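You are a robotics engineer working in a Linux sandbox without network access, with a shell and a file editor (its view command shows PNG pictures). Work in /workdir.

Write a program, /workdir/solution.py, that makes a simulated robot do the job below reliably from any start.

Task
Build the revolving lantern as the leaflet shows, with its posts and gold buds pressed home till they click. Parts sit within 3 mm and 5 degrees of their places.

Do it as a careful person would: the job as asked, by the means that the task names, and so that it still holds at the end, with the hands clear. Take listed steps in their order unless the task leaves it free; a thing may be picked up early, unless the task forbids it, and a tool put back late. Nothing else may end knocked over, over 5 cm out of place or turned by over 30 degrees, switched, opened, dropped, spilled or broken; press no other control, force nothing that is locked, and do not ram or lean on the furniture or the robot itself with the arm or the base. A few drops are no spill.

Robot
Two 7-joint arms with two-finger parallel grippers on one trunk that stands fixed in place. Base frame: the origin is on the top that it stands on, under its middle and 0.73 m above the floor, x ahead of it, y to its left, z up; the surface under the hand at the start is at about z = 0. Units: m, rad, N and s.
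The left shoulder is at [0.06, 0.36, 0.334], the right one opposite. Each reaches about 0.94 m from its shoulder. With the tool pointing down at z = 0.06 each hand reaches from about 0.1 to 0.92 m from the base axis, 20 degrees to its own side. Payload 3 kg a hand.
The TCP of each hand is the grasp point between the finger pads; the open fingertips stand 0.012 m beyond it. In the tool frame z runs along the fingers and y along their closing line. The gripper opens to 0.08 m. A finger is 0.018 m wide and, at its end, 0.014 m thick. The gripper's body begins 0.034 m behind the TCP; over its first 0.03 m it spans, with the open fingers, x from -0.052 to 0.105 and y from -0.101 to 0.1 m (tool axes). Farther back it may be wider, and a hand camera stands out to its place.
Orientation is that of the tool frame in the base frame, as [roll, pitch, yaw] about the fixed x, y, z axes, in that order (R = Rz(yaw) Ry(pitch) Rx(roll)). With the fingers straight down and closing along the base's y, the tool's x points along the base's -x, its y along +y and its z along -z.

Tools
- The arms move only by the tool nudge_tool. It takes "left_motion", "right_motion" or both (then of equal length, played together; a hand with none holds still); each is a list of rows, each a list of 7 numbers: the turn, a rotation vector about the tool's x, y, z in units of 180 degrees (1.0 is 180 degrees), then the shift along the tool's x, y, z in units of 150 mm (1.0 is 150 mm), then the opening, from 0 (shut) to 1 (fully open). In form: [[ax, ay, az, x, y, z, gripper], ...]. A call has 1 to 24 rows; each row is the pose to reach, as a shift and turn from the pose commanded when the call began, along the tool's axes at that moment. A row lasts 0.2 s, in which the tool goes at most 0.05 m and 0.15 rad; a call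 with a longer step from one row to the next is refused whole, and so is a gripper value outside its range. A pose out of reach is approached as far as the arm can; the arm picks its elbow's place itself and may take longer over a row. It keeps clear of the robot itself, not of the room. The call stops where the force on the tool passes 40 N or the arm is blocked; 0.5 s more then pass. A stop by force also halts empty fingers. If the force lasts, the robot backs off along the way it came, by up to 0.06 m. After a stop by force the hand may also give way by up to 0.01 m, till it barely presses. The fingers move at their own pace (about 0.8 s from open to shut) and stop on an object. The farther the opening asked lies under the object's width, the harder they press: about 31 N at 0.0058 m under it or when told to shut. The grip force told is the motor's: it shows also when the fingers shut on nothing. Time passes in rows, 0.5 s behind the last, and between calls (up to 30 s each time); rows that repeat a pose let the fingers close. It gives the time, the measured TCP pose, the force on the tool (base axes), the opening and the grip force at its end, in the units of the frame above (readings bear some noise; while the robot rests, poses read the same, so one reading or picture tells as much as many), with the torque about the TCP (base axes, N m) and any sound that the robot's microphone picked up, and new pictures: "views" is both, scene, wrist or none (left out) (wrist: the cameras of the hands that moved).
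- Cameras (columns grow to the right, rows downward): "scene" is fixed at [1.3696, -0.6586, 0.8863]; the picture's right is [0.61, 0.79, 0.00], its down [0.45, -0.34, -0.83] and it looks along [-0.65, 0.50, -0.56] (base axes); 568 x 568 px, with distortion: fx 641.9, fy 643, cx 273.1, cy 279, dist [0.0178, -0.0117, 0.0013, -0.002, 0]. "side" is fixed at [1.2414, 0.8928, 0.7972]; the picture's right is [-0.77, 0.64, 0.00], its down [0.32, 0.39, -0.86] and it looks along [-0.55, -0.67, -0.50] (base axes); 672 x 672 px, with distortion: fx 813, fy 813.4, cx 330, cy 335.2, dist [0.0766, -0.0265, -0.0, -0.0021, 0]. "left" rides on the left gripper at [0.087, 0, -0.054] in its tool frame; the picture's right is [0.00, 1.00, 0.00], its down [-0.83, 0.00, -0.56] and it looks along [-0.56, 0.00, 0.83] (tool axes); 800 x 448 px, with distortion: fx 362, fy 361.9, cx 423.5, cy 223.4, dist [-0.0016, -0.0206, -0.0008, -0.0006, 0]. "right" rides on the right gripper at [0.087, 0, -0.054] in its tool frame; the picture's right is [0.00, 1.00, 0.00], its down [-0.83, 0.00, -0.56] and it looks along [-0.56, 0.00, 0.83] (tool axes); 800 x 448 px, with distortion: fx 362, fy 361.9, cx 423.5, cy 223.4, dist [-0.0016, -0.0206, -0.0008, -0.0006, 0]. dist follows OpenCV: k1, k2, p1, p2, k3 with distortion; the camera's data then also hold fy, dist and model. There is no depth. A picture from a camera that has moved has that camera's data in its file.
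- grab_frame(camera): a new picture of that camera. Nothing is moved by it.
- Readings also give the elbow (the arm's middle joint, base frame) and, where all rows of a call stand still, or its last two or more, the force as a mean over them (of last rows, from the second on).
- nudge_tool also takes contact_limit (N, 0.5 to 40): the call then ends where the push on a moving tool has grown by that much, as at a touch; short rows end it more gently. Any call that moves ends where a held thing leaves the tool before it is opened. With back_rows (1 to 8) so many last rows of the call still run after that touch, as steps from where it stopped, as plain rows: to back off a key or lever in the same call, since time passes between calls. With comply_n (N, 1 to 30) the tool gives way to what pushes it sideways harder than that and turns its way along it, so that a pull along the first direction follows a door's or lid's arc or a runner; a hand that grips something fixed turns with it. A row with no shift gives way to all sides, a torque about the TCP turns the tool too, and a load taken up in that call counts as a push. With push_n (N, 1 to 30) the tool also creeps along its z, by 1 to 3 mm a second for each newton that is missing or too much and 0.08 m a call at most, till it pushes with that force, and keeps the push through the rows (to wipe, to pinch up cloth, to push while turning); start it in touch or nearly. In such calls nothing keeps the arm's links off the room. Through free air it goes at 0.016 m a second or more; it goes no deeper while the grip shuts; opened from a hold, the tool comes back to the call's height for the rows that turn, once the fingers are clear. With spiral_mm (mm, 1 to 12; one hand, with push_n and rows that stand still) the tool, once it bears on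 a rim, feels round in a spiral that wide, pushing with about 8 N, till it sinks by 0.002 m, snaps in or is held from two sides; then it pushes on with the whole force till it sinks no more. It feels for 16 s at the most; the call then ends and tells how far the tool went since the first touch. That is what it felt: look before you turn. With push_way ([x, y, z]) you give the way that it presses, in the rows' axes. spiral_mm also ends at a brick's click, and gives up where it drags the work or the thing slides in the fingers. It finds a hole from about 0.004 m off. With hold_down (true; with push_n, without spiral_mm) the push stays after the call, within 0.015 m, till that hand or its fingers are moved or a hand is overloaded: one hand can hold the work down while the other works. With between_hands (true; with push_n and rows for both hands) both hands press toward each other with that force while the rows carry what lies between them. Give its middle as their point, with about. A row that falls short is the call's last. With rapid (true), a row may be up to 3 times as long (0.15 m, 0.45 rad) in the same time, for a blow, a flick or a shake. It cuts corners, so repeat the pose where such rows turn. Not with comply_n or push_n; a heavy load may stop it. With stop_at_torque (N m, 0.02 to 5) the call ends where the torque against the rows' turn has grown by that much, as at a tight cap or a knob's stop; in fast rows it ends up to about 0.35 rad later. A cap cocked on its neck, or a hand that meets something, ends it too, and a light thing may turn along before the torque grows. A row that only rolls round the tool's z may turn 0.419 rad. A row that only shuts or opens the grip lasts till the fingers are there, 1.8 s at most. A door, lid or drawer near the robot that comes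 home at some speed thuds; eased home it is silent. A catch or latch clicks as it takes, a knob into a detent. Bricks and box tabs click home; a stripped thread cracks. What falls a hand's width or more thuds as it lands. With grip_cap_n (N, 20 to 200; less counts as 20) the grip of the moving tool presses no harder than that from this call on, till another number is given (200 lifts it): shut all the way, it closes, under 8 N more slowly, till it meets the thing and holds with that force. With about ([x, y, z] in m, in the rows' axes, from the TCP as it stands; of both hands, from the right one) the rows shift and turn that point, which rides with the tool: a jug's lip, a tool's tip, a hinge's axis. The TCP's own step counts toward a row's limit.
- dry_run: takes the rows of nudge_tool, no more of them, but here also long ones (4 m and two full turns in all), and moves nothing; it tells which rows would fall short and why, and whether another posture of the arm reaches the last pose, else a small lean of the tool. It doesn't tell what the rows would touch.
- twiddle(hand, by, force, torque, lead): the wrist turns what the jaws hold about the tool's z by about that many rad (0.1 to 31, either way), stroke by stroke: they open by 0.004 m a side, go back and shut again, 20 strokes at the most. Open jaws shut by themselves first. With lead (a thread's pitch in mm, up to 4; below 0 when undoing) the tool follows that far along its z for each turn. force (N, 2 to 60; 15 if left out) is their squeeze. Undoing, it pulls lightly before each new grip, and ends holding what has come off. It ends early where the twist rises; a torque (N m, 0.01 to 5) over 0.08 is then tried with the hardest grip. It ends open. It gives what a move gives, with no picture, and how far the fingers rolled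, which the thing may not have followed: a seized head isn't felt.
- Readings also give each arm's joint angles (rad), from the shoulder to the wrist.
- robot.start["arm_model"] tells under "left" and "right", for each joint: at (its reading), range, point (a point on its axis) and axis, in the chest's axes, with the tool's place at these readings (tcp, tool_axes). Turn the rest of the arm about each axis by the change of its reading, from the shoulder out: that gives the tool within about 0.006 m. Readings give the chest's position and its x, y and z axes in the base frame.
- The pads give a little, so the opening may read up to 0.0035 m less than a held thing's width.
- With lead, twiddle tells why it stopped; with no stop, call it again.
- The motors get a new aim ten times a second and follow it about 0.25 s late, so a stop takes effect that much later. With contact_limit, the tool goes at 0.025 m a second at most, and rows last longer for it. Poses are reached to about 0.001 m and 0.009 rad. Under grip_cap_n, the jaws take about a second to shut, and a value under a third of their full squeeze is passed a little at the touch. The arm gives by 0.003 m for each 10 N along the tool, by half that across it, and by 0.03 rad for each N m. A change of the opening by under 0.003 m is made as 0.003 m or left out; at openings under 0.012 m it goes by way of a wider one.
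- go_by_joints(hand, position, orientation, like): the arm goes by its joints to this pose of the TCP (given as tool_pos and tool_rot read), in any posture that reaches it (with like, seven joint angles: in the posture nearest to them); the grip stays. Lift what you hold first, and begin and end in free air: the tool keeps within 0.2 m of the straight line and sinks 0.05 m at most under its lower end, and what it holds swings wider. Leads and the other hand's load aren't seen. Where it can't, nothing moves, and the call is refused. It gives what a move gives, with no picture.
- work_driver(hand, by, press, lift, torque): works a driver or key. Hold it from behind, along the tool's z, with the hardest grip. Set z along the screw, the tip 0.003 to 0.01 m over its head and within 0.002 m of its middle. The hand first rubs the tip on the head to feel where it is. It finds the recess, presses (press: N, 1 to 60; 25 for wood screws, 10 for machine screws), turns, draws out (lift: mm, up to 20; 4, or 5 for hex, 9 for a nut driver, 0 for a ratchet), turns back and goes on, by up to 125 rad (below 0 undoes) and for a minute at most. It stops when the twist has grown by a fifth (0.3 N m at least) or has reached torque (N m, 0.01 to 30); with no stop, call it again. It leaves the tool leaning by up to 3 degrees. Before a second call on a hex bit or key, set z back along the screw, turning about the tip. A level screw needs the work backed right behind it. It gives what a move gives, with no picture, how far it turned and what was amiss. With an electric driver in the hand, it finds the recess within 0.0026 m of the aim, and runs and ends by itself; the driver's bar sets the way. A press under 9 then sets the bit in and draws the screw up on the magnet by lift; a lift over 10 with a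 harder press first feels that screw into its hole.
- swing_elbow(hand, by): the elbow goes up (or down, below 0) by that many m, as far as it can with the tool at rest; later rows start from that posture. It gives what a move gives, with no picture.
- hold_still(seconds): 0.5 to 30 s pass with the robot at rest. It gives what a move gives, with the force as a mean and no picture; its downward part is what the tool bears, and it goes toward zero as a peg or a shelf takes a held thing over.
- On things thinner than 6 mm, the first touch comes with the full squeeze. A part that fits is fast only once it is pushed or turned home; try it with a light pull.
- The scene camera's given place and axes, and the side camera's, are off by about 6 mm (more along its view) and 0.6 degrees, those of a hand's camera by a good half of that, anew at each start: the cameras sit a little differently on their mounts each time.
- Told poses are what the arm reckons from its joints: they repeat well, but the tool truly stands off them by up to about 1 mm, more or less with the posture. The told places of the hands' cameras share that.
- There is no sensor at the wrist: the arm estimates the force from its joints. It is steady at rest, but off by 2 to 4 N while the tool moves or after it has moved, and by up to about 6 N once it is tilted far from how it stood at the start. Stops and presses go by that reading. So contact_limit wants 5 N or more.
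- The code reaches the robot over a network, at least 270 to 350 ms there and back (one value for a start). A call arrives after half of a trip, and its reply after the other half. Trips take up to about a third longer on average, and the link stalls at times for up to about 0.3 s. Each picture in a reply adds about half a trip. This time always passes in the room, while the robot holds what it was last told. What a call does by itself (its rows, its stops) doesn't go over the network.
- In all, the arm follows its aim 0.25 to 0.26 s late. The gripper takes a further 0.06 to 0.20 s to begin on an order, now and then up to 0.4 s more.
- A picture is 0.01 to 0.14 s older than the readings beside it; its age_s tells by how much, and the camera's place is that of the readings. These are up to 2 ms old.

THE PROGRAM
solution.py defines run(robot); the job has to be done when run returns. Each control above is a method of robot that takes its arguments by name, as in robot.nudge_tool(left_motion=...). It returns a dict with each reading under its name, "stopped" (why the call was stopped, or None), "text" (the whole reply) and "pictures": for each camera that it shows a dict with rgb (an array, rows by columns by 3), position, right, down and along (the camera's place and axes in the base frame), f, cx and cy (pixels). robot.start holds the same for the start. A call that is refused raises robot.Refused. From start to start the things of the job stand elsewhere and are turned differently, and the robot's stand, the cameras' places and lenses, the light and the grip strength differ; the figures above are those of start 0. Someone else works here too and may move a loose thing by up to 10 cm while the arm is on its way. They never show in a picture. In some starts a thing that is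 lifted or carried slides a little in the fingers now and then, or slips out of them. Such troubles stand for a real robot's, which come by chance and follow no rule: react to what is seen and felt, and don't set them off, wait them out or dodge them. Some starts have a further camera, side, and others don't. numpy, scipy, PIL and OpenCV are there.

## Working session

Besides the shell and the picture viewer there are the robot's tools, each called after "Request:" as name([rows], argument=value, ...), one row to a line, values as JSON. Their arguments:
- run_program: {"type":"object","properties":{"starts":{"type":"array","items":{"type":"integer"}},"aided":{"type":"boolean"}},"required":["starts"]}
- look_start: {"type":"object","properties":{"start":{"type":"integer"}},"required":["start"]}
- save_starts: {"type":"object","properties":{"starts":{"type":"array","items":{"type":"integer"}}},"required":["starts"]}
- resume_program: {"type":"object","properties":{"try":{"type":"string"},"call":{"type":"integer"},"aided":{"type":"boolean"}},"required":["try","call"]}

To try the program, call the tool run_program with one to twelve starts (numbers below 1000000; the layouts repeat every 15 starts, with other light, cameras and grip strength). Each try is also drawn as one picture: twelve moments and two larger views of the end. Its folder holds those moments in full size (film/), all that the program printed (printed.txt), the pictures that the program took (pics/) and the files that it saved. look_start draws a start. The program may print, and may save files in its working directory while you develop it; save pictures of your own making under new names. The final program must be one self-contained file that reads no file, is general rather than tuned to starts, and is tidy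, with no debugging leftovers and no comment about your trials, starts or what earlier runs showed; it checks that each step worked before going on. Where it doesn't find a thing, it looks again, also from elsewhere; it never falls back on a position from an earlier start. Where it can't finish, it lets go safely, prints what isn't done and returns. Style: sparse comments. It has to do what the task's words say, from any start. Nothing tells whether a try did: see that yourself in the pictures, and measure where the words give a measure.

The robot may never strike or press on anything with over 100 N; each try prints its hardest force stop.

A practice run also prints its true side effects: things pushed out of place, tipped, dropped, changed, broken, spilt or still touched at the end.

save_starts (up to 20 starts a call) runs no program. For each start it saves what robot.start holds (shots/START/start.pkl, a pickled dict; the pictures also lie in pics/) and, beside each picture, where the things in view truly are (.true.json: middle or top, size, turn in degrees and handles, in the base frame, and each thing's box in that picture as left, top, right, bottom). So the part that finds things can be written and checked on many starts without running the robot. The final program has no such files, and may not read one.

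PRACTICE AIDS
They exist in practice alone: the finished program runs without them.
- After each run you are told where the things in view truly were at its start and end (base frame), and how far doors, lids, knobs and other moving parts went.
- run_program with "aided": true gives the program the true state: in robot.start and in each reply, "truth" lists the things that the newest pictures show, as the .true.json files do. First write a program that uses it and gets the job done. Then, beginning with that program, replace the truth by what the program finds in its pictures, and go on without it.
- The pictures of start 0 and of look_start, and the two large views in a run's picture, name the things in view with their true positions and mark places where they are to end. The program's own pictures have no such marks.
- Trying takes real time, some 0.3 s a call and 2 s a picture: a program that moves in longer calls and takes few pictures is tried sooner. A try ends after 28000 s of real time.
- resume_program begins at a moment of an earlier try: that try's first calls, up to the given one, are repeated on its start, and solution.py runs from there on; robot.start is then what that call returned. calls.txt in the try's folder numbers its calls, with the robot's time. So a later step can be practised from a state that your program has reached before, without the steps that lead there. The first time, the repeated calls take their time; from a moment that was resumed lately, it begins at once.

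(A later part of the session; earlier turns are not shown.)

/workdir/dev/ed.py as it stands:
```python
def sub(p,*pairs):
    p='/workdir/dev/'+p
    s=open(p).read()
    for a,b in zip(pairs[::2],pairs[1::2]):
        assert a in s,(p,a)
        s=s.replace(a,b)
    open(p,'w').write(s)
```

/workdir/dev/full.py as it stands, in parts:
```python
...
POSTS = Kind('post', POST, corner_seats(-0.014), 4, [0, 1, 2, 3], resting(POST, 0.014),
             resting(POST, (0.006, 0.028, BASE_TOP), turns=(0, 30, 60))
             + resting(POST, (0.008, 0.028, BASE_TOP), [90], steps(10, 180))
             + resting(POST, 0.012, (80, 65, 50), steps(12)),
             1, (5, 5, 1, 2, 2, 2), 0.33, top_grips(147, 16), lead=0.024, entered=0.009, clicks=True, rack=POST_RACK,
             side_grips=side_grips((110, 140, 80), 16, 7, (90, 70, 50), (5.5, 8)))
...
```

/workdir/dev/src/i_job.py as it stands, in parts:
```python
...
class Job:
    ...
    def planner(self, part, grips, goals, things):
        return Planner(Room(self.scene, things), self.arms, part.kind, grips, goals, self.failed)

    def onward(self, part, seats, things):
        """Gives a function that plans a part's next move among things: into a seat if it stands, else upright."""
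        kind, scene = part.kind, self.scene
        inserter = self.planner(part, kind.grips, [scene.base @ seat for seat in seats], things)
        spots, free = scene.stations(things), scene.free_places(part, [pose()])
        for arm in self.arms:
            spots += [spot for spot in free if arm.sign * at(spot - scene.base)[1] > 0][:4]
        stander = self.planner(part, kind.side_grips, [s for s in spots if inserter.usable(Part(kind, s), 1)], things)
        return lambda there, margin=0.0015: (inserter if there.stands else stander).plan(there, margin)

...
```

```bash
cd /workdir; sed -n 420,480p dev/src/i_job.py; cat dev/src/e_search.py; sed -n 1,116p dev/src/a_core.py
```

```text
        """Puts a part into the seat, or moves one toward that; tells whether the seat is filled."""
        scene, parts = self.scene, self.scene.parts(kind)
        for part in parts:
            if not kind.clicks and scene.sits(part, seat):
                scene.build_in(part, seat)
        if scene.filled(kind, seat):
            return True
        if not parts:
            raise Trouble(f'no {kind.name} is to be seen')
        grips = [*kind.grips, *kind.side_grips]
        plans = (self.planner(p, grips, [scene.base @ seat], scene.things(p)).plan(p) for p in parts)
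        plan = cheapest(plans, per_metre=10)  # the nearest first, so as not to carry it over the others
        if plan:
            self.insert(plan, seat)
            return True
        ways = [(part, self.onward(part, [seat], scene.things(part))) for part in parts]
        plan = cheapest(way(part) for part, way in ways if not part.stands)
        plan = plan or foremost(itertools.starmap(self.plan_shift, ways)) or foremost(map(self.plan_clearing, parts))
        if not plan:
            self.lose(parts[0], 'is out of reach')
        self.shift(plan)

    def make_reachable(self, kind):
        """Moves one part that would be hard to take once the steps before its own are done; tells if there is none."""
        for part in self.scene.parts(kind):
            later = self.eventual(part)
            ready = (part.stands or kind is BUDS) and later(part, 0.003)
            plan = not ready and self.plan_shift(part, later)
            if plan:
                self.shift(plan)
                return False
        return True

    def build(self):
        self.survey()
        for kind in (LAMPS, BUDS):
            with suppress(Trouble):
                self.persist(kind, lambda: self.make_reachable(kind))
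        for kind in STEPS:
            for seat in kind.seats:
                self.persist(kind, lambda: self.install(kind, seat))

    def withdraw(self):
        self.free_hands()
        for arm in self.arms:
            try:
                self.park(arm)
            except Trouble as trouble:
                print(f'Could not withdraw: {trouble}.')


def run(robot):
    job = Job(robot)
    try:
        job.build()
        print('The lantern is built.')
    except Trouble as trouble:
        left = [(len(k.seats) - sum(t.shape is k.shape for t in job.scene.lantern), k.name) for k in STEPS]
        print(f'Stopped: {trouble}. Not placed:', ', '.join(f'{n} x {name}' for n, name in left if n))
    finally:
        job.withdraw()


# ---------------------------------------------------------------- searching

CELL = 0.004


def cover(view, things):
    """For each pixel, the height in cm of the tallest known thing that shows there; fingers count as 255."""
    patches = [(255, carry(view.tool, box_corners(b[None] + [[0], [0.002]]))) for b in view.fingers]
    for thing in (*things, *view.blockers):
        for solid in thing.shape.solids:
            corners = carry(thing.pose, solid.rings.reshape(-1, 3))
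            patches.append((max(int(corners[:, 2].max() * 100) + 1, 0), corners))
    heights, seen = np.zeros(view.camera.size[::-1], np.uint8), view.pose
    for height, corners in sorted(patches, key=lambda patch: patch[0]):
        if ((corners - at(seen)) @ seen[:3, 2]).min() > 0.005:
            cv2.fillConvexPoly(heights, cv2.convexHull(view.project(corners).astype(np.int32)), height)
    return cv2.dilate(heights, np.ones((5, 5), np.uint8))


def slices(shape, marks, stance):
    """Yields level cuts through the marked solids: colour, height and each solid's points from above."""
    for colour in set(shape.colours[marks].tolist()):
        clouds = [carry(stance, shape.points[shape.owner == k]) for k in marks if shape.colours[k] == colour]
        low, high = np.percentile(np.concatenate(clouds)[:, 2], (0, 100))
        top = max((low + high) / 2, high - 0.012)
        for z in np.arange(top, low - 1e-6, -0.05) if colour == MAROON else [top]:
            yield colour, z, [plan for cloud in clouds if len(plan := cloud[np.abs(cloud[:, 2] - z) < 0.013, :2])]


class Chart:
    """Maps of how much each place looks like a colour, over the views that have it clear of known things."""

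    def __init__(self, views, known, low, high, table=(-np.inf, np.inf)):
        self.views, self.covers, self.maps = views, [cover(view, known) for view in views], {}
        self.table, self.lines = table, [np.arange(a, b, CELL) for a, b in zip(low, high)]
        self.grid = np.stack(np.meshgrid(*self.lines, [0.0]), -1)[:, :, 0]

    def map(self, colour, z):
        """The sum of likenesses and the number of views at each place."""
        key = colour, round(z / CELL)
        if key not in self.maps:
            points = self.grid + Z * key[1] * CELL
            total, count = self.maps[key] = np.zeros((2, *points.shape[:2]), np.float32)
            for view, heights in zip(self.views, self.covers):
                uv = view.project(points).astype(np.float32)
                clear = cv2.remap(heights, uv, None, cv2.INTER_NEAREST, borderValue=255) < max(z * 100, 0.5)
                if z < 0.03:
                    eye = at(view.pose)
                    behind = (eye + (points - eye) * eye[2] / (eye[2] - z))[..., :2]
                    clear &= ((behind > self.table[0]) & (behind < self.table[1])).all(-1)
                total[clear] += likeness(view.sample(uv)[clear], colour)
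                count += clear
        return self.maps[key]

    def match(self, shape, marks, stance):
        """How well the marked solids of a shape in this stance stand out from their surroundings at each place."""
        scores = []
        for colour, z, plans in slices(shape, marks, stance):
            half = int(np.abs(np.concatenate(plans)).max() / CELL) + 5
            inside = np.zeros((2 * half + 1, 2 * half + 1), np.uint8)
            for plan in plans:
                cv2.fillConvexPoly(inside, cv2.convexHull(((plan / CELL + half) * 16).astype(np.int32)), 1, shift=4)
            if colour == GREEN:
                inside -= cv2.erode(inside, np.ones((3, 3), np.uint8))
            ring = cv2.dilate(inside, np.ones((7, 7), np.uint8)) - inside
            total, count = self.map(colour, z)
            wide = cv2.morphologyEx(total / (count + 0.01), cv2.MORPH_OPEN, np.ones_like(inside))
            (inner, seen), (outer, seen_round) = (
                [cv2.filter2D(m, -1, mask / mask.sum()) for m in (total - wide * count, count)]
                for mask in (inside, ring))
            scores.append(np.clip(inner / (seen + 0.3) - outer / (seen_round + 0.01), 0, 1))
        return np.prod(scores, 0) ** (1 / len(scores))

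    def peaks(self, shape, marks, stances, count):
        """The likeliest places, each as its stances with the best first."""
        scores = np.array([self.match(shape, marks, stance) for stance in stances])
        best = scores.max(0)
        rows, columns = np.nonzero((best == ndimage.maximum_filter(best, 9)) & (best > 0.02))
        for k in np.argsort(-best[rows, columns])[:count]:
            around = tuple(slice(max(i - 3, 0), i + 4) for i in (rows[k], columns[k]))
            local = scores[(slice(None), *around)].reshape(len(stances), -1)
            places = self.grid[around].reshape(-1, 3)[local.argmax(1)]
            yield [shifted(stances[s], places[s]) for s in np.argsort(-local.max(1))]


def best_views(thing, views, count):
    """The views that show most of a thing, and largest."""
    points = thing.cloud[::len(thing.shape.cloud) // 20]
    merit = np.array([view.shows(points).mean() / np.linalg.norm(at(view.pose) - thing.middle) for view in views])
    return [views[k] for k in np.argsort(-merit)[:count] if merit[k] > 0]


def identify(guesses, views, known, spread):
    """Fits each guess at one thing; gives the best of them and its support."""
    views, results = best_views(guesses[0], views, 10), []
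    for guess in guesses:
        move, share = fit([guess], views, known, spread, reaches=(14, 7, 4, 2.5))
        results.append((share, guess.moved(move)))
    share, thing = max(results, key=lambda result: result[0])
    return thing, share


def right_way_round(post, views):
    """A fallen post, turned end for end if the tenon's short, square end shows where its peg was taken to be."""
    ends = carry(post.pose, np.outer((0.003, -0.004, 0.165, 0.172), Z)) + Z * 0.004
    steps = [np.diff(view.sample(view.project(ends)[None])[0].reshape(2, 2, 3), axis=1)
             for view in best_views(post, views, 6)]
    foot, head = np.median(np.linalg.norm(steps, axis=(2, 3)), 0)
    return post.pose if foot > head else post.pose @ pose(Z * 0.168, rot(Y * np.pi))


def resting(shape, heights, tilts=(0,), turns=(0,), axis=Y):
    """Poses of a shape that rests at these heights with its middle over the origin; angles in degrees."""
    poses = [spin(Z * turn * DEG) @ spin(axis * tilt * DEG) for tilt in tilts for turn in turns]
    return [shifted(p, np.r_[-carry(p, shape.middle)[:2], z - carry(p, shape.cloud)[:, 2].min()])
            for p in poses for z in np.atleast_1d(heights)]
"""Builds the revolving lantern: posts, lamp, drum, screens, top frame, buds."""
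import itertools
import re
from contextlib import suppress
from dataclasses import dataclass
from functools import lru_cache

import cv2
import numpy as np
from numpy.linalg import inv
from scipy import ndimage
from scipy.spatial import cKDTree
from scipy.spatial.transform import Rotation

X, Y, Z = np.eye(3)
DEG = np.pi / 180
CORNERS = np.array([[-1, 1], [1, 1], [1, -1], [-1, -1]])


class Trouble(Exception):
    """A step did not work."""


class NoWay(Trouble):
    """A move could not be begun."""


class FellShort(Trouble):
    """A move ended at the arm's limits."""


# ---------------------------------------------------------------- geometry

def unit(v):
    v = np.asarray(v, float)
    return v / np.maximum(np.linalg.norm(v, axis=-1, keepdims=True), 1e-12)


def rot(v):
    return cv2.Rodrigues(np.asarray(v, float))[0]


def rotvec(R):
    return Rotation.from_matrix(R[:3, :3]).as_rotvec()


def pose(p=(0, 0, 0), R=None):
    T = np.eye(4)
    T[:3, 3] = p
    if R is not None:
        T[:3, :3] = R[:3, :3]
    return T


def spin(v):
    return pose(R=rot(v))


def upright(p, yaw=0.0):
    return pose(p, rot(Z * yaw))


def pointing(p, axis):
    """A pose at p whose z lies along axis and whose y is level."""
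    axis = unit(axis)
    return pose(p, rot(Z * np.arctan2(axis[1], axis[0])) @ rot(Y * np.arccos(np.clip(axis[2], -1, 1))))


def carry(T, points):
    return np.asarray(points, float) @ T[:3, :3].T + T[:3, 3]


def shifted(T, d):
    return pose(T[:3, 3] + d, T)


def at(T):
    return T[:3, 3]


def yaw_of(T):
    return np.arctan2(T[1, 0], T[0, 0])


def tilt_of(T):
    return np.arccos(np.clip(T[2, 2], -1, 1))


def gap(a, b):
    return np.linalg.norm(np.asarray(a)[:2] - np.asarray(b)[:2])


def wrap(angle, period=2 * np.pi):
    return (angle + period / 2) % period - period / 2


def angle_between(A, B):
    return np.linalg.norm(rotvec(inv(A) @ B))


def twist_between(A, B):
    """The turn about its own z that brings A nearest to B."""
    R = inv(A) @ B
    return np.arctan2(R[1, 0] - R[0, 1], R[0, 0] + R[1, 1])


def roll_pitch_yaw(T):
    """Angles about the fixed axes; also right at a pitch of 90 degrees."""
    yaw = yaw_of(T)
    R = rot(-Z * yaw) @ T[:3, :3]
    return [np.arctan2(-R[1, 2], R[1, 1]), np.arctan2(-R[2, 0], R[0, 0]), yaw]


def hand_pose(p, yaw=0.0, pitch=0.0, roll=0.0):
    """Fingers down; at yaw 0 the camera is on the robot's side, and pitch raises it."""
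    return pose(p, rot(Z * yaw) @ rot(Y * pitch) @ rot(X * roll) @ np.diag([-1.0, 1, -1]))
```

```bash
cd /workdir; cat dev/src/g_scene.py
```

```text
# ---------------------------------------------------------------- the scene

SHOULDERS = cKDTree([(0.06, 0.36), (0.06, -0.36)])


class Scene:
    """What is known of the table: the fixed things, the lantern so far and the loose parts."""

    def __init__(self):
        self.tray, self.table, self.fixed, self.lantern, self.loose = None, None, [], [], []

    @property
    def base(self):
        return self.lantern[0].pose

    def things(self, *but):
        return [t for t in self.fixed + self.lantern + self.loose if t not in but]

    def parts(self, kind):
        return [part for part in self.loose if part.kind is kind]

    def missing(self, kind):
        return len(kind.seats) - sum(thing.shape is kind.shape for thing in self.lantern + self.loose)

    def filled(self, kind, seat):
        return any(t.shape is kind.shape and gap(at(t.pose), at(self.base @ seat)) < 0.01 for t in self.lantern)

    def sits(self, part, seat):
        goal = Thing(part.shape, part.kind.matched(self.base @ seat, part.pose))
        return np.linalg.norm(part.middle - goal.middle) < 0.003 and angle_between(goal.pose, part.pose) < 5 * DEG

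    def build_in(self, part, seat):
        self.loose.remove(part)
        self.lantern.append(Thing(part.shape, part.kind.matched(self.base @ seat, part.pose)))

    def ground(self, points):
        """The height of what lies under points; before the first look round, of the tallest part."""
        if self.tray is None:
            return 0.2
        return TRAY_TOP * (np.abs(carry(inv(self.tray.pose), points)[..., :2]) < TRAY.boxes[0, 1, :2]).all(-1)

    def move_lantern(self, move):
        for thing in self.lantern:
            thing.pose = move @ thing.pose

    def bounds(self, margin=0.17):
        corners = carry(self.tray.pose, box_corners(TRAY.boxes))[:, :2]
        return corners.min(0) - (0.08, margin), corners.max(0) + (0.08, margin)

    def find_base(self, views):
        chart = Chart(views, [], (0.2, -0.5), (0.8, 0.5))
        return next(chart.peaks(BASE, [0], resting(BASE, 0.02, turns=range(0, 90, 6)), 1), [None])[0]

    def find_lantern(self, views, others):
        """Looks for the lantern all round the place where it stood."""
        results = []
        for step in (pose((x, y, 0)) for x, y in itertools.product(np.linspace(-0.09, 0.09, 7), repeat=2)):
            group = [thing.moved(step) for thing in self.lantern]
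            move, share = fit(group, views, others, (15, 15, 0.3, 0.02, 0.02, 8), step @ self.base, (24, 12, 5, 2.5))
            results.append((share, move @ step))
        share, move = max(results, key=lambda result: result[0])
        if share > 0.3:
            self.move_lantern(move)

    def find_furniture(self, views, base):
        """Adds the tray, the table's extent, the leaflet and any white counter beside the table."""
        base = upright(at(base), wrap(yaw_of(base), np.pi / 2))
        self.lantern = [Thing(BASE, base)]
        tray = Thing(TRAY, shifted(base, Z * (TRAY_TOP - BASE_TOP)))
        move, _ = fit([tray], views, self.lantern, (20, 20, 0.01, 0.01, 0.01, 4), reaches=(40, 20, 8, 4))
        self.tray = tray.moved(move)
        self.fixed = [self.tray]
        low, high = self.bounds(0.4)
        chart = Chart(views, self.lantern, low - (0.1, 0), high + (0.1, 0))

        total, count = chart.map(TABLE, 0)
        spans = [line[total.sum(k) > 0.3 * count.sum(k) + 1] for k, line in enumerate(chart.lines)]
        self.table = np.array([np.sort(np.r_[span, tray.cloud[:, k]])[[0, -1]] for k, span in enumerate(spans)]).T

        leaning = [upright(Z * 0.004, a * DEG) @ spin(-Y * 29.3 * DEG) for a in range(-24, 25, 3)]
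        for poses in chart.peaks(LEAFLET, [0], leaning, 1):
            guesses = [Thing(LEAFLET, poses[0] @ pose(Y * d)) for d in np.arange(-0.12, 0.13, 0.04)]
            fits = [(*fit([g], views, self.things(), (20, 30, 1, 0.5, 0.5, 5), g.pose, (24, 12, 6, 3)), g)
                    for g in guesses]
            move, share, guess = max(fits, key=lambda f: f[1])
            if share > 0.3:
                self.fixed.append(guess.moved(move))

        total, count = chart.map(WHITE, 0.06)
        ys = chart.lines[1] - at(tray.pose)[1]
        white = ys[total.sum(1) > 0.5 * count.sum(1) + 1]
        for side in (-1, 1):
            beyond = side * white[side * white > TRAY.boxes[0, 1, 1]]
            if len(beyond):
                self.fixed.append(Thing(COUNTER, upright(at(tray.pose), np.pi * (side < 0)) @ pose(Y * beyond.min())))

    def find(self, kind, views, bounds, fallen):
        """More parts of a kind that the views show, the surest first; if fallen, in any stance and place."""
        chart = Chart(views, self.things(self.tray), *bounds, self.table)
        places = chart.peaks(kind.shape, kind.marks, kind.stances + kind.fallen * fallen, self.missing(kind) + 5)
        places = [poses[:9 if fallen else kind.tries] for poses in places]
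        seats = [self.base @ seat for seat in kind.seats if fallen and not self.filled(kind, seat)]
        places += [[shifted(seat, Z * z) for z in np.arange(0, kind.lead, 0.02)] for seat in seats]
        spread = np.maximum(kind.spread, 7 * fallen)
        fits = [identify([Thing(kind.shape, p) for p in poses], views, self.things(), spread) for poses in places]
        for thing, share in sorted(fits, key=lambda result: -result[1]):
            highest = 0.02 if not fallen else 0.045 if gap(thing.middle, at(self.base)) > 0.12 else 0.21
            least = kind.least if thing.bottom < 0.02 else 0.43
            covered = first_hit(self.things(), thing.middle + Z, -Z[None])[0][0] < 1.0005
            at_seat = any(gap(thing.middle, at(seat)) < 0.01 for seat in seats)
            if share > least and -0.008 < thing.bottom < highest and (at_seat or not covered):
                part = Part(kind, self.settled(kind, thing.pose))
                yield Part(kind, right_way_round(part, views)) if kind is POSTS and not part.stands else part

    def gather(self, kinds, views, bounds, fallen=True):
        """Adds the missing parts that the views show; the first ones found stand in racks."""
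        for kind in filter(self.missing, kinds):
            for part in self.find(kind, views, bounds, fallen):
                twins = [t for t in self.things() if t.shape is kind.shape]
                if self.missing(kind) and all(np.linalg.norm(part.middle - t.middle) > 0.015 for t in twins):
                    self.loose.append(part)
                    if kind.rack and sum(t.shape is kind.rack for t in self.fixed) < 4:
                        self.fixed.append(Thing(kind.rack, upright(at(part.pose), yaw_of(part.pose))))

    def settled(self, kind, place):
        """A measured pose, put level and down on what it nearly rests on."""
        if kind.rack:
            return place
        middle, axis = carry(place, kind.shape.middle), place[:3, 2]
        tilt = min((*map(tilt_of, kind.stances), *np.radians(kind.flanks)), key=lambda t: abs(t - tilt_of(place)))
        if abs(tilt - tilt_of(place)) < 5 * DEG:
            axis = unit(axis * (1, 1, 0)) * np.sin(tilt) + Z * np.cos(tilt)
        thing = Thing(kind.shape, pointing(middle, axis))
        if kind.turns:
            thing.pose = thing.pose @ spin(Z * twist_between(thing.pose, place))
        thing.pose = shifted(thing.pose, middle - thing.middle)
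        cloud = thing.cloud
        drops = [(cloud[:, 2] - level).min() for level in (self.ground(cloud), BASE_TOP, FRAME_TOP)]
        drop = min(drops, key=abs)
        return shifted(thing.pose, -Z * drop * (abs(drop) < 0.0045))

    def stations(self, things):
        """Places on the lantern's flat top where a hand lying level can stand a part."""
        framed = any(t.shape is FRAME and t not in self.loose for t in things)
        spot = pose((0.066, 0, 0.15) if framed else (0.06, 0, 0))
        return [self.base @ turn @ spot for turn in POSTS.spins]

    def free_places(self, part, stances, shunned=()):
        """Roomy places on the tray and table for a part in these stances, far from shunned things; the best first."""
        xs, ys = np.arange(-0.125, 0.2, 0.02), np.arange(-0.52, 0.53, 0.02)
        grid = carry(self.tray.pose, list(itertools.product(xs, ys, [0])))
        grid = grid[SHOULDERS.query(grid[:, :2])[0] > 0.37]  # any nearer, an arm would have to fold up
        for thing in shunned:
            grid = grid[cKDTree(thing.cloud[:, :2]).query(grid[:, :2])[0] > 0.15 + part.shape.radius]
        grid[:, 2] = self.ground(grid)
        others = cKDTree(np.concatenate([t.cloud[:, :2] for t in self.things(part, self.tray)]))
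        merits = []
        for stance in stances:
            points = grid[:, None] + carry(stance, part.shape.cloud[::len(part.shape.cloud) // 40])
            room = others.query(points[..., :2], distance_upper_bound=0.06)[0].min(1, initial=0.06)
            room *= ((points[..., :2] > self.table[0] + 0.06) & (points[..., :2] < self.table[1] - 0.06)).all((1, 2))
            for edge in np.c_[CORNERS * 0.012, np.zeros(4)]:
                room *= (self.ground(points + edge) == grid[:, 2:]).all(1)
            crowding = np.maximum(0.2 - np.linalg.norm(grid - at(self.base), axis=1), 0)
            merit = room - 0.03 * (np.linalg.norm(grid - part.middle, axis=1) + (grid[:, 2] == 0)) - 0.3 * crowding
            chosen = []
            for k in np.argsort(-merit):
                if room[k] > 0.018 and all(gap(grid[k], other) > 0.05 for other in chosen):
                    chosen.append(grid[k])
                    merits.append((merit[k], shifted(stance, grid[k])))
        return [place for _, place in sorted(merits, key=lambda m: -m[0])]


class Room:
    """The free space among things. Distances are reckoned up to REACH."""
    REACH = 0.03

    def __init__(self, scene, things):
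        points = np.concatenate([t.cloud for t in things])
        self.scene, self.points = scene, points[np.argsort(points[:, 1])]

    def near(self, low, high):
        low, high = low - self.REACH, high + self.REACH
        points = self.points[slice(*np.searchsorted(self.points[:, 1], (low[1], high[1])))]
        points = points[(points[:, 2] > low[2]) & (points[:, 2] < high[2])]
        return points[(points[:, 0] > low[0]) & (points[:, 0] < high[0])]

    def boxes(self, boxes, place, floor=0):
        """How far boxes are from the things, and how far over the ground or a higher floor."""
        corners = carry(place, box_corners(boxes))
        over = (corners[:, 2] - np.maximum(self.scene.ground(corners), floor)).min()
        if over < 0:
            return 0, over
        points = carry(inv(place), self.near(corners.min(0), corners.max(0)))
        return min(box_distance(boxes, points), self.REACH), over

    def hand(self, tool, opening, floor=0):
        room = np.array(self.boxes(finger_boxes(opening), tool, floor))
        return room if room.min() < 0 else np.minimum(room, np.array(self.boxes(HAND_BOXES, tool, floor)) - 0.003)

    def arm(self, model, q):
        centres, radii = model.balls(q)
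        points = self.near(centres.min((0, 1)) - radii.max(), centres.max((0, 1)) + radii.max())[::3]
        apart = cKDTree(points).query(centres, distance_upper_bound=0.15)[0]
        other_shoulder = model.points[0, :2] * (1, -1)
        apart = np.minimum(apart, np.linalg.norm(centres[..., :2] - other_shoulder, axis=2) - 0.15)
        return (np.minimum(apart, centres[..., 2] - self.scene.ground(centres)) - radii).min()

    def passage(self, arm, tool, floor=0):
        """The room round a hand and its load."""
        room = self.hand(tool, arm.read('opening'), floor).min()
        return min(room, *self.boxes(arm.load.shape.boxes, tool @ arm.load.pose, floor)) if arm.load else room


# ---------------------------------------------------------------- planning

HOVER = pose(-0.06 * Z)


@dataclass
class Plan:
    cost: float
    arm: object
    part: Part
    grip: Grip
    pick: np.ndarray
    pick_joints: np.ndarray
    place: np.ndarray
    place_joints: np.ndarray


def foremost(plans):
    return next(filter(None, plans), None)


def cheapest(plans, per_metre=0):
    return min(filter(None, plans), key=lambda p: p.cost + per_metre * gap(at(p.pick), at(p.place)), default=None)


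class Planner:
    """Ways to take a part in one of some grips and put it at one of some goals."""

    def __init__(self, room, arms, kind, grips, goals, failed):
        self.room, self.arms, self.spins, self.grips = room, arms, np.array(kind.spins), grips
        self.failed = [(plan.arm, tool) for plan in failed for tool in (plan.pick, plan.place)]
        self.aim_at(goals)

    def aim_at(self, goals):
        self.goals, self.placings = goals, {}

    def choices(self, grip, place, most_lean=110, margin=0.0015):
        """Clear tool poses that have a part in this grip at the place, each with its cost."""
        tools = place @ self.spins[:1 if grip.rough else None] @ grip.pose
        leans, slants, found = np.arccos(np.clip(-tools[:, 2, 2], -1, 1)), np.abs(tools[:, 2, 1]), []
        for k in np.flatnonzero((leans < most_lean * DEG) & (slants < 0.4)):
            apart, over = self.room.hand(tools[k], grip.opening)
            if leans[k] > 5 * DEG and apart > margin:
                apart = min(apart, self.room.hand(tools[k] @ HOVER, grip.opening)[0])
            if apart > margin and over > 0.001:
                found.append((0.008 / apart + leans[k] + 2 * slants[k], tools[k]))
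        return found

    def failures(self, arm, tool):
        return sum(a is arm and gap(at(tool), at(T)) < 0.02 and angle_between(tool, T) < 0.7 for a, T in self.failed)

    def reach(self, arm, choices):
        """The cost, pose and posture of the choice that suits an arm best."""
        choices = [(cost + 0.5 * gap(carry(tool, -0.2 * Z), arm.model.points[0]) + self.failures(arm, tool), tool)
                   for cost, tool in choices if arm.sign * at(tool)[1] > -0.3]
        choices = sorted((c for c in choices if self.failures(arm, c[1]) < 2), key=lambda choice: choice[0])[:30]
        options = arm.model.postures([tool for _, tool in choices], arm.joints, 0.1) if choices else []
        for cost, n, q in sorted(((cost + choices[n][0], n, q) for cost, n, q in options), key=lambda o: o[0]):
            tool = choices[n][1]
            if self.room.arm(arm.model, q) > 0.012:
                over = np.array([tool @ HOVER, shifted(tool, Z * 0.06)])
                postures, good = arm.model.inverse(over, [q, q], relax=False)
                if (good.all() and self.room.arm(arm.model, postures) > 0.008
                        and all(any(arm.model.gates(T, p, 0.33)) for T, p in zip(over, postures))):
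                    return cost, tool, q
        return np.inf, None, None

    def placing(self, grip):
        if grip not in self.placings:
            choices = [choice for goal in self.goals for choice in self.choices(grip, goal)]
            self.placings[grip] = [self.reach(arm, choices) for arm in self.arms]
        return self.placings[grip]

    def picks(self, part, margin=0.0015):
        """The grips that leave a margin round the hand, each with its choices, the best first."""
        picks = [(grip, self.choices(grip, part.pose, 50, margin)) for grip in self.grips]
        return sorted((pick for pick in picks if pick[1]), key=lambda pick: pick[0].cost + min(c for c, _ in pick[1]))

    def usable(self, part, count):
        """The best few of the grips in which an arm can take this part."""
        grips = (grip for grip, choices in self.picks(part)[:100]
                 if any(self.reach(arm, choices)[0] < np.inf for arm in self.arms))
        return list(itertools.islice(grips, count))

    def plan(self, part, margin=0.0015):
        """The best way for this part, or None."""
        plans = []
        for tried, (grip, choices) in enumerate(self.picks(part, margin)[:12] if self.goals else ()):
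            if plans and tried > 2:
                break
            for arm, (second, *place) in zip(self.arms, self.placing(grip)):
                first, *pick = self.reach(arm, choices if second < np.inf else [])
                if first < np.inf:
                    plans.append(Plan(grip.cost + first + second, arm, part, grip, *pick, *place))
        return cheapest(plans)
```

```bash
cd /workdir; cat dev/src/d_sight.py; cat dev/t58.py; cat dev/t35.py; cat dev/lk.py; cat dev/ed.py
```

```text
# ---------------------------------------------------------------- pictures

# Ranges of log(red / green), log(green / blue) and log(red), each relative to the tray's wood.
TINTS = {RED: ((0.55, 3), (-1.2, 0.3), (-3, 0.5)), MAROON: ((0.2, 3), (-0.17, 0.22), (-4, -0.05)),
         PINK: ((0.22, 0.56), (-1, -0.25), (-1, 1)), YELLOW: ((-0.1, 0.4), (0.35, 2), (-1.2, 1)),
         GOLD: ((-0.05, 0.42), (0.1, 0.6), (-1.1, 1)), WOOD: ((-0.1, 0.22), (-0.11, 0.24), (-0.6, 1)),
         WHITE: ((-0.3, -0.03), (-0.6, -0.15), (-0.4, 1)), GREEN: ((-3, -0.14), (-0.4, 0.6), (-3, -0.2)),
         DARK: ((-1, 3), (-2, 1), (-5, -0.85)), TABLE: ((-0.18, 0.14), (-0.45, -0.02), (-3, -0.42))}


class Camera:
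    """A hand camera: where it sits on the tool, and its colour balance."""

    def __init__(self, picture, tool):
        axes = np.array([picture['right'], picture['down'], picture['along']]).T
        self.mount = inv(tool) @ pose(picture['position'], Rotation.from_matrix(axes).as_matrix())
        self.focus = np.array([picture['f'], picture.get('fy', picture['f'])])
        self.centre = np.array([picture['cx'], picture['cy']])
        self.dist = np.array(picture.get('dist', np.zeros(5)), float)
        self.size = np.array(picture['rgb'].shape[1::-1])
        self.tray = np.array([190.0, 170.0, 120.0])


class View:
    """One picture with the pose it was taken from, and what stood in its way."""

    def __init__(self, camera, rgb, tool, opening, blockers=()):
        self.camera, self.tool, self.blockers = camera, tool, blockers
        self.rgb = cv2.GaussianBlur(np.ascontiguousarray(rgb, np.uint8), (0, 0), 0.7)
        self.fingers = finger_boxes(opening)

    @property
    def pose(self):
        return self.tool @ self.camera.mount

    def project(self, points):
        """Pixels of points."""
        local = carry(inv(self.pose), points)
        x, y = np.moveaxis(local[..., :2] / np.maximum(local[..., 2:], 1e-6), -1, 0).clip(-3, 3)
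        k1, k2, p1, p2, k3 = self.camera.dist
        r = np.minimum(x * x + y * y, 2.5)
        bend = 1 + r * (k1 + r * (k2 + r * k3))
        flat = np.stack([x * bend + 2 * p1 * x * y + p2 * (r + 2 * x * x),
                         y * bend + 2 * p2 * x * y + p1 * (r + 2 * y * y)], -1)
        return flat * self.camera.focus + self.camera.centre

    def shows(self, points, border=4):
        """Which points lie in the picture and clear of the fingers."""
        uv = self.project(points)
        good = ((uv > border) & (uv < self.camera.size - border)).all(-1)
        eye = at(self.camera.mount)
        rays = carry(inv(self.tool), points) - eye
        good &= rays @ self.camera.mount[:3, 2] > 0.01
        for centre, half in self.fingers:
            a, b = [(centre + s * (half + 0.002) - eye) / np.where(rays == 0, 1e-9, rays) for s in (-1, 1)]
            enter, leave = np.minimum(a, b).max(-1), np.maximum(a, b).min(-1)
            good &= (enter > leave) | (leave < 0)
        return good

    def sample(self, uv):
        """Balanced colours at pixels; the tray is 1 in each channel."""
        rgb = cv2.remap(self.rgb, uv.astype(np.float32), None, cv2.INTER_LINEAR, borderMode=cv2.BORDER_REPLICATE)
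        return rgb / self.camera.tray.astype(np.float32)


def likeness(rgb, colour):
    """How well balanced colours match one of the kit's, from 0 to 1."""
    r, g, b = np.moveaxis(np.log(np.maximum(rgb, 0) + 0.02), -1, 0)
    match = 1.0
    for value, (low, high), soft in zip((r - g, g - b, r), TINTS[colour], (0.08, 0.1, 0.2)):
        match = match * np.clip(np.minimum(value - low, high - value) / soft + 0.5, 0, 1)
    return match


def first_hit(things, eye, rays):
    """Distance, colour, thing number and solid number of what each ray meets first."""
    far, what = np.full(len(rays), np.inf), np.full((3, len(rays)), -1)
    for k, thing in enumerate(things):
        towards = thing.middle - eye
        near = np.flatnonzero(towards @ towards - (rays @ towards).clip(0) ** 2 < thing.shape.radius ** 2)
        if len(near):
            reach, solid = thing.shape.cast(carry(inv(thing.pose), eye), rays[near] @ thing.pose[:3, :3])
            first = reach < far[near]
            near, solid = near[first], solid[first]
            far[near], what[:, near] = reach[first], (thing.shape.colours[solid], np.full(len(near), k), solid)
    return far, *what


class Outline:
    """The colour edges of a thing that a view should show, and where the picture has them."""

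    def __init__(self, thing, view, others):
        shape, eye = thing.shape, at(view.pose)
        self.view = view
        facing = np.einsum('nfi,ni->nf', shape.faces, carry(inv(thing.pose), eye) - shape.points) > 0
        sharp = np.einsum('ni,ni->n', shape.faces[:, 0], shape.faces[:, 1]) < 0.5
        use = np.where(sharp, facing.any(1), facing[:, 0] != facing[:, 1]) & (shape.colours[shape.owner] != PLAIN)
        use[use] = view.shows(carry(thing.pose, shape.points[use]))
        points, runs = carry(thing.pose, shape.points[use]), shape.runs[use] @ thing.pose[:3, :3].T
        sight, far = unit(points - eye), np.linalg.norm(points - eye, axis=1)
        across, pixel = unit(np.cross(sight, runs)), 1 / view.camera.focus[0]
        rays = unit(np.r_[sight - 1.3 * pixel * across, sight + 1.3 * pixel * across])
        hits = first_hit([thing, *others, *view.blockers], eye, rays)
        reach, colour, which, solid = (h.reshape(2, -1) for h in hits)
        own = (which == 0) & (solid == shape.owner[use])
        good = (own[0] != own[1]) & (colour[0] != colour[1]) & (reach.min(0) > far - 0.012)
        self.points, self.runs = points[good], runs[good]
        self.inner, self.outer = np.where(own[0], colour, colour[::-1])[:, good]
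        self.across = (across * np.where(own[0], 1, -1)[:, None])[good]

    def measure(self, move, reach):
        """Finds each edge within reach pixels of where it is expected after the move."""
        uv, ahead, beside = self.view.project(
            carry(move, [self.points, self.points + 0.1 * self.runs, self.points + 1e-4 * self.across]))
        self.length = (np.linalg.norm(ahead - uv, axis=1) * 10).clip(0, 12)
        self.normal = unit((ahead - uv)[:, ::-1] * (1, -1))
        self.normal *= np.sign((self.normal * (beside - uv)).sum(1))[:, None]
        steps = np.arange(-reach - 2, reach + 2.01, 0.5)
        rgb = self.view.sample(uv[:, None] + steps[:, None] * self.normal[:, None])
        change = np.linalg.norm(rgb[:, 2:] - rgb[:, :-2], axis=2)[:, 2:-2]
        before, slope, after = change[:, :-2], change[:, 1:-1], change[:, 2:]
        gate = np.zeros_like(slope)
        for colour in np.unique(self.inner):
            match = likeness(rgb[self.inner == colour], colour)
            gate[self.inner == colour] = match[:, :-8] * (1 - match[:, 8:])
        for colour in {TABLE, RED} & set(self.outer.tolist()):
            rows = (self.outer == colour) & (self.inner != DARK)
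            if rows.any():
                match = likeness(rgb[rows], colour)
                gate[rows] = np.maximum(gate[rows], 0.8 * match[:, 8:] * (1 - match[:, :-8]))
        score = gate * np.minimum(slope / 0.06, 1) * (slope >= before) * (slope > after)
        merit = score * np.sqrt(slope) * np.exp(-0.7 * (steps[4:-4] / reach) ** 2)
        best = np.arange(len(uv)), merit.argmax(1)
        bow = np.minimum(before[best] - 2 * slope[best] + after[best], -1e-6)
        offset = steps[4:-4][best[1]] + np.clip(0.25 * (before[best] - after[best]) / bow, -0.25, 0.25)
        self.found, self.trust = uv + offset[:, None] * self.normal, score[best]

    def errors(self, move, slack):
        """Errors in pixels, their weights, the points, and the errors' change with a shift of each point."""
        points = carry(move, self.points)
        error = ((self.view.project(points) - self.found) * self.normal).sum(1)
        seen = self.view.pose
        local = carry(inv(seen), points)
        pull = self.normal * self.view.camera.focus / local[:, 2:]
        pull = np.c_[pull, -(pull * local[:, :2]).sum(1) / local[:, 2]] @ seen[:3, :3].T
        return error, self.length * self.trust / (1 + (error / slack) ** 2) ** 2, points, pull


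def outlines(group, views, others):
    lines = (Outline(t, view, [o for o in (*group, *others) if o is not t]) for t in group for view in views)
    return [line for line in lines if len(line.points) > 3]


def support(lines, move=np.eye(4)):
    """The share of the expected edges that the pictures have."""
    for line in lines:
        line.measure(move, 2.5)
    return sum(line.errors(move, 2.5)[1].sum() for line in lines) / (sum(line.length.sum() for line in lines) + 20)


def swelling(pull):
    """The errors' change as all outlines swell, by one pixel and by one millimetre."""
    return np.c_[np.ones(len(pull)), np.linalg.norm(pull, axis=1) / 1000]


def fit(group, views, others, spread, pivot=None, reaches=(10, 5, 2.5)):
    """The rigid move that brings things to where the pictures have them, and its support.

    spread: how far they may be off, in mm along and degrees about the pivot's axes."""
    pivot = pose(group[0].middle) if pivot is None else pivot
    stiffness = np.diag(1 / np.r_[np.array(spread) * np.repeat([0.001, DEG], 3), 0.3, 0.2] ** 2)
    state, move = np.zeros(8), np.eye(4)
    for reach in reaches:
        lines, undo = outlines([t.moved(move) for t in group], views, others), inv(move)
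        for line in lines:
            line.measure(np.eye(4), reach)
        for slack in (reach, reach / 2, reach / 2) if lines else ():
            error, weight, points, pull = map(np.concatenate, zip(*(line.errors(move @ undo, slack) for line in lines)))
            lever = np.cross(points - at(move @ pivot), pull)
            J = np.c_[pull @ pivot[:3, :3], lever @ pivot[:3, :3], swelling(pull)]
            error, weight = error + J[:, 6:] @ state[6:], weight / 6
            state -= np.linalg.solve(J.T * weight @ J + stiffness, J.T @ (weight * error) + stiffness @ state)
            move = pivot @ pose(state[:3], rot(state[3:6])) @ inv(pivot)
    return move, support(lines, move @ undo)


def refit(group, views, others, spread, pivot=None):
    """The better of a fit that looks close by and one that looks farther."""
    fits = (fit(group, views, others, spread, pivot, reaches) for reaches in ((8, 4, 2.5), (24, 12, 5, 2.5)))
    return max(fits, key=lambda result: result[1])


def register(view, group, others, pivot):
    """Corrects a view's pose by things whose places are known."""
    move, share = fit(group, [view], others, (1, 1, 1, 0.2, 0.2, 0.2), pivot, (4, 2.5))
    if share > 0.25:
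        view.tool = inv(move) @ view.tool


def balance(camera, views, base):
    """Sets the camera's colour balance by the tray round the base."""
    line = np.linspace(-0.12, 0.12, 25)
    ring = carry(base, [(x, y, TRAY_TOP - BASE_TOP) for x in line for y in line if max(abs(x), abs(y)) > 0.105])
    colours = [view.sample(view.project(ring)[None])[0, view.shows(ring)] for view in views]
    camera.tray = camera.tray * np.median(np.concatenate(colours), 0)


def calibrate(camera, views, place, others):
    """Corrects the camera's mount from several views of the base; gives the base's pose and support."""
    stiffness = np.diag(1 / np.r_[[0.01] * 3, [0.02] * 3, 0.05, 0.05, 0.0005, 0.001, 0.001, 0.1, 0.3, 0.2] ** 2)
    state = np.zeros(14)
    for reach in (24, 16, 8, 4, 2.5, 2.5):
        lines, undo = outlines([Thing(BASE, place)], views, others), inv(place)
        for line in lines:
            line.measure(np.eye(4), reach)
        for slack in (reach, reach / 2, reach / 3) if lines else ():
            A, b = stiffness.copy(), stiffness @ state
            for line in lines:
                error, weight, points, pull = line.errors(place @ undo, slack)
                seen = line.view.pose
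                J = np.c_[-pull @ seen[:3, :3], -np.cross(points - at(seen), pull) @ seen[:3, :3],
                          pull, np.cross(points - at(place), pull), swelling(pull)]
                A, b = A + J.T * weight @ J / 6, b + J.T @ (weight * (error + J[:, 12:] @ state[12:])) / 6
            step = -np.linalg.solve(A, b)
            state += step
            camera.mount = camera.mount @ pose(step[:3], rot(step[3:6]))
            place = pose(at(place) + step[6:9], rot(step[9:12]) @ place[:3, :3])
    return place, support(lines, place @ undo)
# collect views of lying posts with truth
from lk import *
cases=[]
for f in sorted(glob.glob('/workdir/runs/0[23]*/log.txt')):
    run=f.split('/')[-2]; ns=looks(run); seen={}
    for n in ns:
        try: d=pickle.load(open('/workdir/runs/%s/look%04d.pkl'%(run,n),'rb'))
        except Exception: continue
        if not d['truth'] or d['loads']: continue
        for t in d['truth']:
            if 'post' in t['name'] and 45<t.get('tilt',0)<135 and t['centre'][2]>0:
                seen.setdefault(tuple(np.round(t['centre'],2)),[t,[]])[1].append(n)
    for t,L in seen.values():
        if len(L)>=3: cases.append((run,t,L)); print(run,t['centre'],t['yaw'],t['tilt'],L[:12])
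pickle.dump(cases,open('/tmp/postcases.pkl','wb'))
# planning for a fallen part at random places
from t17 import *
name,seed,count=sys.argv[1],int(sys.argv[2]),int(sys.argv[3]); rng=np.random.default_rng(seed)
kind=next(k for k in STEPS if name in k.name)
ims=[]
for trial in range(count):
    n=int(rng.integers(15)); j=job_of(n); sc=j.scene; t0=time.time()
    for k in STEPS[:STEPS.index(kind)+1]:
        m=len(k.seats) if k is not kind else int(rng.integers(len(k.seats)))
        for seat in k.seats[:m]: sc.loose.remove(sc.parts(k)[0]); sc.lantern.append(Thing(k.shape,sc.base@seat))
    for p in sc.parts(kind)[1:]: sc.loose.remove(p)
    part=sc.parts(kind)[0]; room=Room(sc,sc.things(part,sc.tray)); seat=kind.seats[m]
    while True:
        c=at(sc.base)+[rng.uniform(-.14,.14),rng.uniform(-.35,.25),0]; c[2]=0
        P=shifted(resting(kind.shape,TRAY_TOP+1e-4,[100.3 if kind is LAMPS else 90],[rng.uniform(0,360)],X if 'screen' in name else Y)[0],c); cl=carry(P,kind.shape.cloud)
        if room.boxes(kind.shape.boxes,shifted(P,Z*.004))[0]>0.001 and cl[:,0].min()>.325 and cl[:,0].max()<.66: break
    part.pose=P; s='%d seat%d (%.0f %.0f) ax%.0f:'%(n,m,*(c-at(sc.base))[:2]*1e3,np.arctan2(P[1,2],P[0,2])/DEG); L=[]
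    def shift(plan): L.append('S '+plan.part.kind.name+' '+show(plan)+' h%.0f'%(at(plan.grip.pose)[2]*1e3)); plan.part.pose=sc.settled(plan.part.kind,plan.place@inv(plan.grip.pose))
    def insert(plan,seat): L.append('I '+show(plan)+' h%.0f'%(at(plan.grip.pose)[2]*1e3))
    j.shift,j.insert=shift,insert
    try:
        for _ in range(6):
            if j.install(kind,seat): break
    except Trouble as t: 
        L.append('FAIL'); th=sc.things(part); pl=j.planner(part,part.grips,[],th); pk=pl.picks(part)
        L.append('picks %d reach %d'%(len(pk),sum(any(pl.reach(a,c)[0]<np.inf for a in j.arms) for g,c in pk)))
        im=np.full((330,500,3),255,np.uint8)
        for t in sc.things():
            c=t.cloud; c=c[np.argsort(c[:,2])]; uv=((c[:,[1,0]]-[at(sc.base)[1]-.5,.15])*500).astype(int); ok=(uv>=0).all(1)&(uv<[500,330]).all(1)
            im[uv[ok,1],uv[ok,0]]=(0,0,255) if t is part else np.c_[220-c[ok,2]*900,220-c[ok,2]*900,220-c[ok,2]*900].clip(0,255)
        cv2.putText(im,s[:9]+L[-1],(3,325),0,.5,(0,0,0)); ims.append(im)
    print(s,' | '.join(L),'t%.0f'%(time.time()-t0),flush=True)
from lk import save
if ims: save(ims[:9],'/tmp/o%s%d.png'%(name,seed),3)
from off import *
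SH=[TRAY, LEAFLET, COUNTER, POST_RACK, SCREEN_RACK, BASE] + [k.shape for k in STEPS]
def body(tool,opening):
    return Thing(Shape([brick(PLAIN, *b) for b in np.r_[HAND_BOXES, finger_boxes(opening)]], spacing=0.015, skin=0.02), tool)
def look(run,n):
    d=pickle.load(open('/workdir/runs/%s/look%04d.pkl'%(run,n),'rb'))
    V=[]
    for c,im,tool,op,side,ot,oo in d['views']:
        cam=Camera.__new__(Camera); cam.mount,cam.focus,cam.centre,cam.dist,cam.size,cam.tray=c
        v=View.__new__(View); v.camera,v.tool,v.blockers,v.rgb,v.fingers,v.side=cam,tool,[body(ot,oo)],cv2.imdecode(im,1),finger_boxes(op),side
        V.append(v)
    sc=Scene(); sc.table=d['table']
    sc.fixed=[Thing(SH[k],p) for k,p in d['fixed']]; sc.lantern=[Thing(SH[k],p) for k,p in d['lantern']]
    sc.loose=[Part(STEPS[k-6],p) for k,p in d['loose']]; sc.tray=sc.fixed[0] if sc.fixed else None
    held=None
    for s,(k,p) in d['loads'].items():
        for v in V:
            if v.side==s: held=Part(STEPS[k-6],v.tool@p)
    return sc,V,held,d['truth']
def looks(run): return sorted(int(f[-8:-4]) for f in glob.glob('/workdir/runs/%s/look*.pkl'%run))
def tbase(truth):
    P=[t for t in truth if 'base' in t['name']]
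    return upright(np.array(P[0]['centre'])+Z*.01,wrap(P[0]['yaw']*DEG,np.pi/2)) if P else None
def save(ims,f='/tmp/o.png',cols=2):
    h=max(i.shape[0] for i in ims); w=max(i.shape[1] for i in ims)
    ims=[np.pad(i,((0,h-i.shape[0]),(0,w-i.shape[1]),(0,0))) for i in ims]
    while len(ims)%cols: ims.append(ims[0]*0)
    cv2.imwrite(f,np.vstack([np.hstack(ims[k:k+cols]) for k in range(0,len(ims),cols)]))
class FakeLink:
    def __init__(s,st): s.readings=dict(st)
def job_at(run,n):
    """A Job in the state of a saved look."""
    d=pickle.load(open('/workdir/runs/%s/look%04d.pkl'%(run,n),'rb'))
    st=pickle.load(open('/workdir/shots/%d/start.pkl'%(int(run.split('start')[1])%15),'rb'))
    class R: start=st
    j=Job(R); sc,V,held,tr=look(run,n); j.scene=sc; j.link.readings=dict(st)
    for a in j.arms:
        set_arm(j,a,d['joints'][a.side])
    for w in d['views']: j.link.readings[w[4]+'_opening']=w[3]
    for s,(k,p) in d['loads'].items(): j.arms[s=='right'].load=Part(STEPS[k-6],p)
    return j
def set_arm(j,a,q):
    T=a.model.forward(q)[0][0]; r=j.link.readings
    r[a.side+'_joint angles']=q; r[a.side+'_tool_pos']=at(T); r[a.side+'_tool_rot']=roll_pitch_yaw(T); a.aim=T
def sub(p,*pairs):
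    p='/workdir/dev/'+p
    s=open(p).read()
    for a,b in zip(pairs[::2],pairs[1::2]):
        assert a in s,(p,a)
        s=s.replace(a,b)
    open(p,'w').write(s)
```

```bash
cd /workdir/dev; cp -r src src_ctx11; cat > e1.py <<'E'
from ed import sub
sub('src/i_job.py','''        inserter = self.planner(part, kind.grips, [scene.base @ seat for seat in seats], things)
        spots,''','''        goals = [scene.base @ seat for seat in seats]
        if kind is POSTS:  # too slender to be stood up by itself
            return self.planner(part, [*kind.grips, *kind.side_grips], goals, things).plan
        inserter = self.planner(part, kind.grips, goals, things)
        spots,''')
sub('src/a_core.py','[[-1, 1], [1, 1], [1, -1], [-1, -1]]','[[-1, 1], [1, 1], [-1, -1], [1, -1]]')
E
python3 e1.py; grep -n CORNERS src/*.py; ./build.sh; cat off.py | head -30; cat t17.py; nproc
```

```text
src/a_core.py:17:CORNERS = np.array([[-1, 1], [1, 1], [-1, -1], [1, -1]])
src/c_shapes.py:25:    return Solid(colour, np.array([[centre + half * (i, j, k) for i, j in CORNERS[::-1]] for k in (-1, 1)]))
src/c_shapes.py:108:             + [block(DARK, (x - 5.4, x + 5.4), (y - 5.4, y + 5.4), (-1, 0.03)) for x, y in CORNERS * 68],
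src/c_shapes.py:110:POST = Shape([block(MAROON, sorted((2.75 * x, 8 * x)), sorted((2.75 * y, 8 * y)), (14, 154)) for x, y in CORNERS]
src/c_shapes.py:122:              + [rod(PLAIN, [(4.4, 7), (4.4, 8.03)], c, sides=12) for c in CORNERS * 68]
src/f_kit.py:116:    return [upright((x * PITCH, y * PITCH, z)) for x, y in CORNERS]
src/g_scene.py:164:            for edge in np.c_[CORNERS * 0.012, np.zeros(4)]:
src/i_job.py:6:PECKS = 0.0013 * np.array([0 * X, 0 * X, X, -X, Y, -Y, *(1.4 * (x * X + y * Y) for x, y in CORNERS)])
import sys,os,time,pickle,glob; sys.path.insert(0,'/workdir/dev')
os.environ['OMP_NUM_THREADS']='1'
os.system('cd /workdir && cat dev/src/*.py > /tmp/full%d.py && mv /tmp/full%d.py dev/full.py'%(os.getpid(),os.getpid()))
from full import *
from mont import mont
import sv
np.set_printoptions(precision=2,suppress=True,linewidth=200)
def tool_of(p,r): return pose(p,Rotation.from_euler('xyz',r).as_matrix())
def survey(n,cal=False):
    st,o=sv.load(n)
    cams={s:Camera(st['pictures'][s],tool_of(st[s+'_tool_pos'],st[s+'_tool_rot'])) for s in ('left','right')}
    nom={s:c.mount for s,c in cams.items()}
    if cal:
        for s,(m,t) in pickle.load(open('/workdir/dev/cal.pkl','rb'))[n].items(): cams[s].mount,cams[s].tray=m,t
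    V=[View(cams[v['side']],v['pic']['rgb'],pose(v['pos'],Camera(v['pic'],np.eye(4)).mount@inv(nom[v['side']])),0.08) for v in o]
    for v,w in zip(V,o): v.tag,v.side=w['tag'],w['side']
    by=[-0.045,0.055,-0.045,0.055,-0.045,0.055,0.105,-0.045,-0.045,0.105,0.055,0.055,0.055,0.055,-0.045][n]
    return st,cams,V,by
def truths(n):
    import json
    out=[]
    for f in glob.glob('/workdir/shots/%d/pics/*.true.json'%n):
        for t in json.load(open(f))['things']:
            if not any(t['name']==u['name'] and t['centre']==u['centre'] for u in out): out.append(t)
    return out
def draw(view,things,others=(),zoom=4,pad=12,size=None,reach=2.5,whole=False):
    L=outlines(things,[view],others)
    uv=np.concatenate([view.project(t.cloud) for t in things]); lo=np.maximum(uv.min(0)-pad,0).astype(int); hi=np.minimum(uv.max(0)+pad,view.camera.size).astype(int)
    if whole: lo,hi=np.zeros(2,int),view.camera.size
    if (hi-lo).min()<5: return np.zeros((size or 10,size or 10,3),np.uint8)
# offline planner test
from t15 import *
class FL:
    def __init__(s,st): s.start=st
def job_of(n):
    sc,V,by,st=scene_of(n); st=pickle.load(open('/workdir/shots/%d/start.pkl'%n,'rb'))
    j=Job(FL(st)); j.scene=sc; return j
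def show(p): return 'None' if not p else '%s %.1f pick(%s y%.0f l%.0f) place(y%.0f l%.0f z%.0f)'%(p.arm.side[0],p.cost,np.round(at(p.pick)*1e3)[:2].astype(int),wrap(np.arctan2(-p.pick[0,1],p.pick[1,1]))/DEG,180-tilt_of(p.pick)/DEG,wrap(np.arctan2(-p.place[0,1],p.place[1,1]))/DEG,180-tilt_of(p.place)/DEG,at(p.place)[2]*1e3)
if __name__=='__main__':
  for n in map(int,sys.argv[1:]):
    j=job_of(n); sc=j.scene; t0=time.time(); print('== layout',n)
    def shift(plan):
        print('  shift',plan.part.kind.name,show(plan),np.round(at(plan.place@inv(plan.grip.pose))*1e3)); plan.part.pose=sc.settled(plan.part.kind,plan.place@inv(plan.grip.pose))
    def insert(plan,seat):
        if plan.part.kind in (BUDS,LAMPS): print('  ins',plan.part.kind.name,show(plan))
        sc.loose.remove(plan.part); sc.lantern.append(Thing(plan.part.shape,sc.base@seat))
    j.shift,j.insert=shift,insert; j.survey=lambda:None; j.free_hands=lambda:sys.exit(str([(p.kind.name,np.round(p.middle*1e3).tolist(),np.round(p.pose[:3,2],2).tolist()) for p in sc.loose]))
    try: j.build()
    except (Trouble,SystemExit) as t: print('FAIL',t)
    print('  t %.1f'%(time.time()-t0))
2
```

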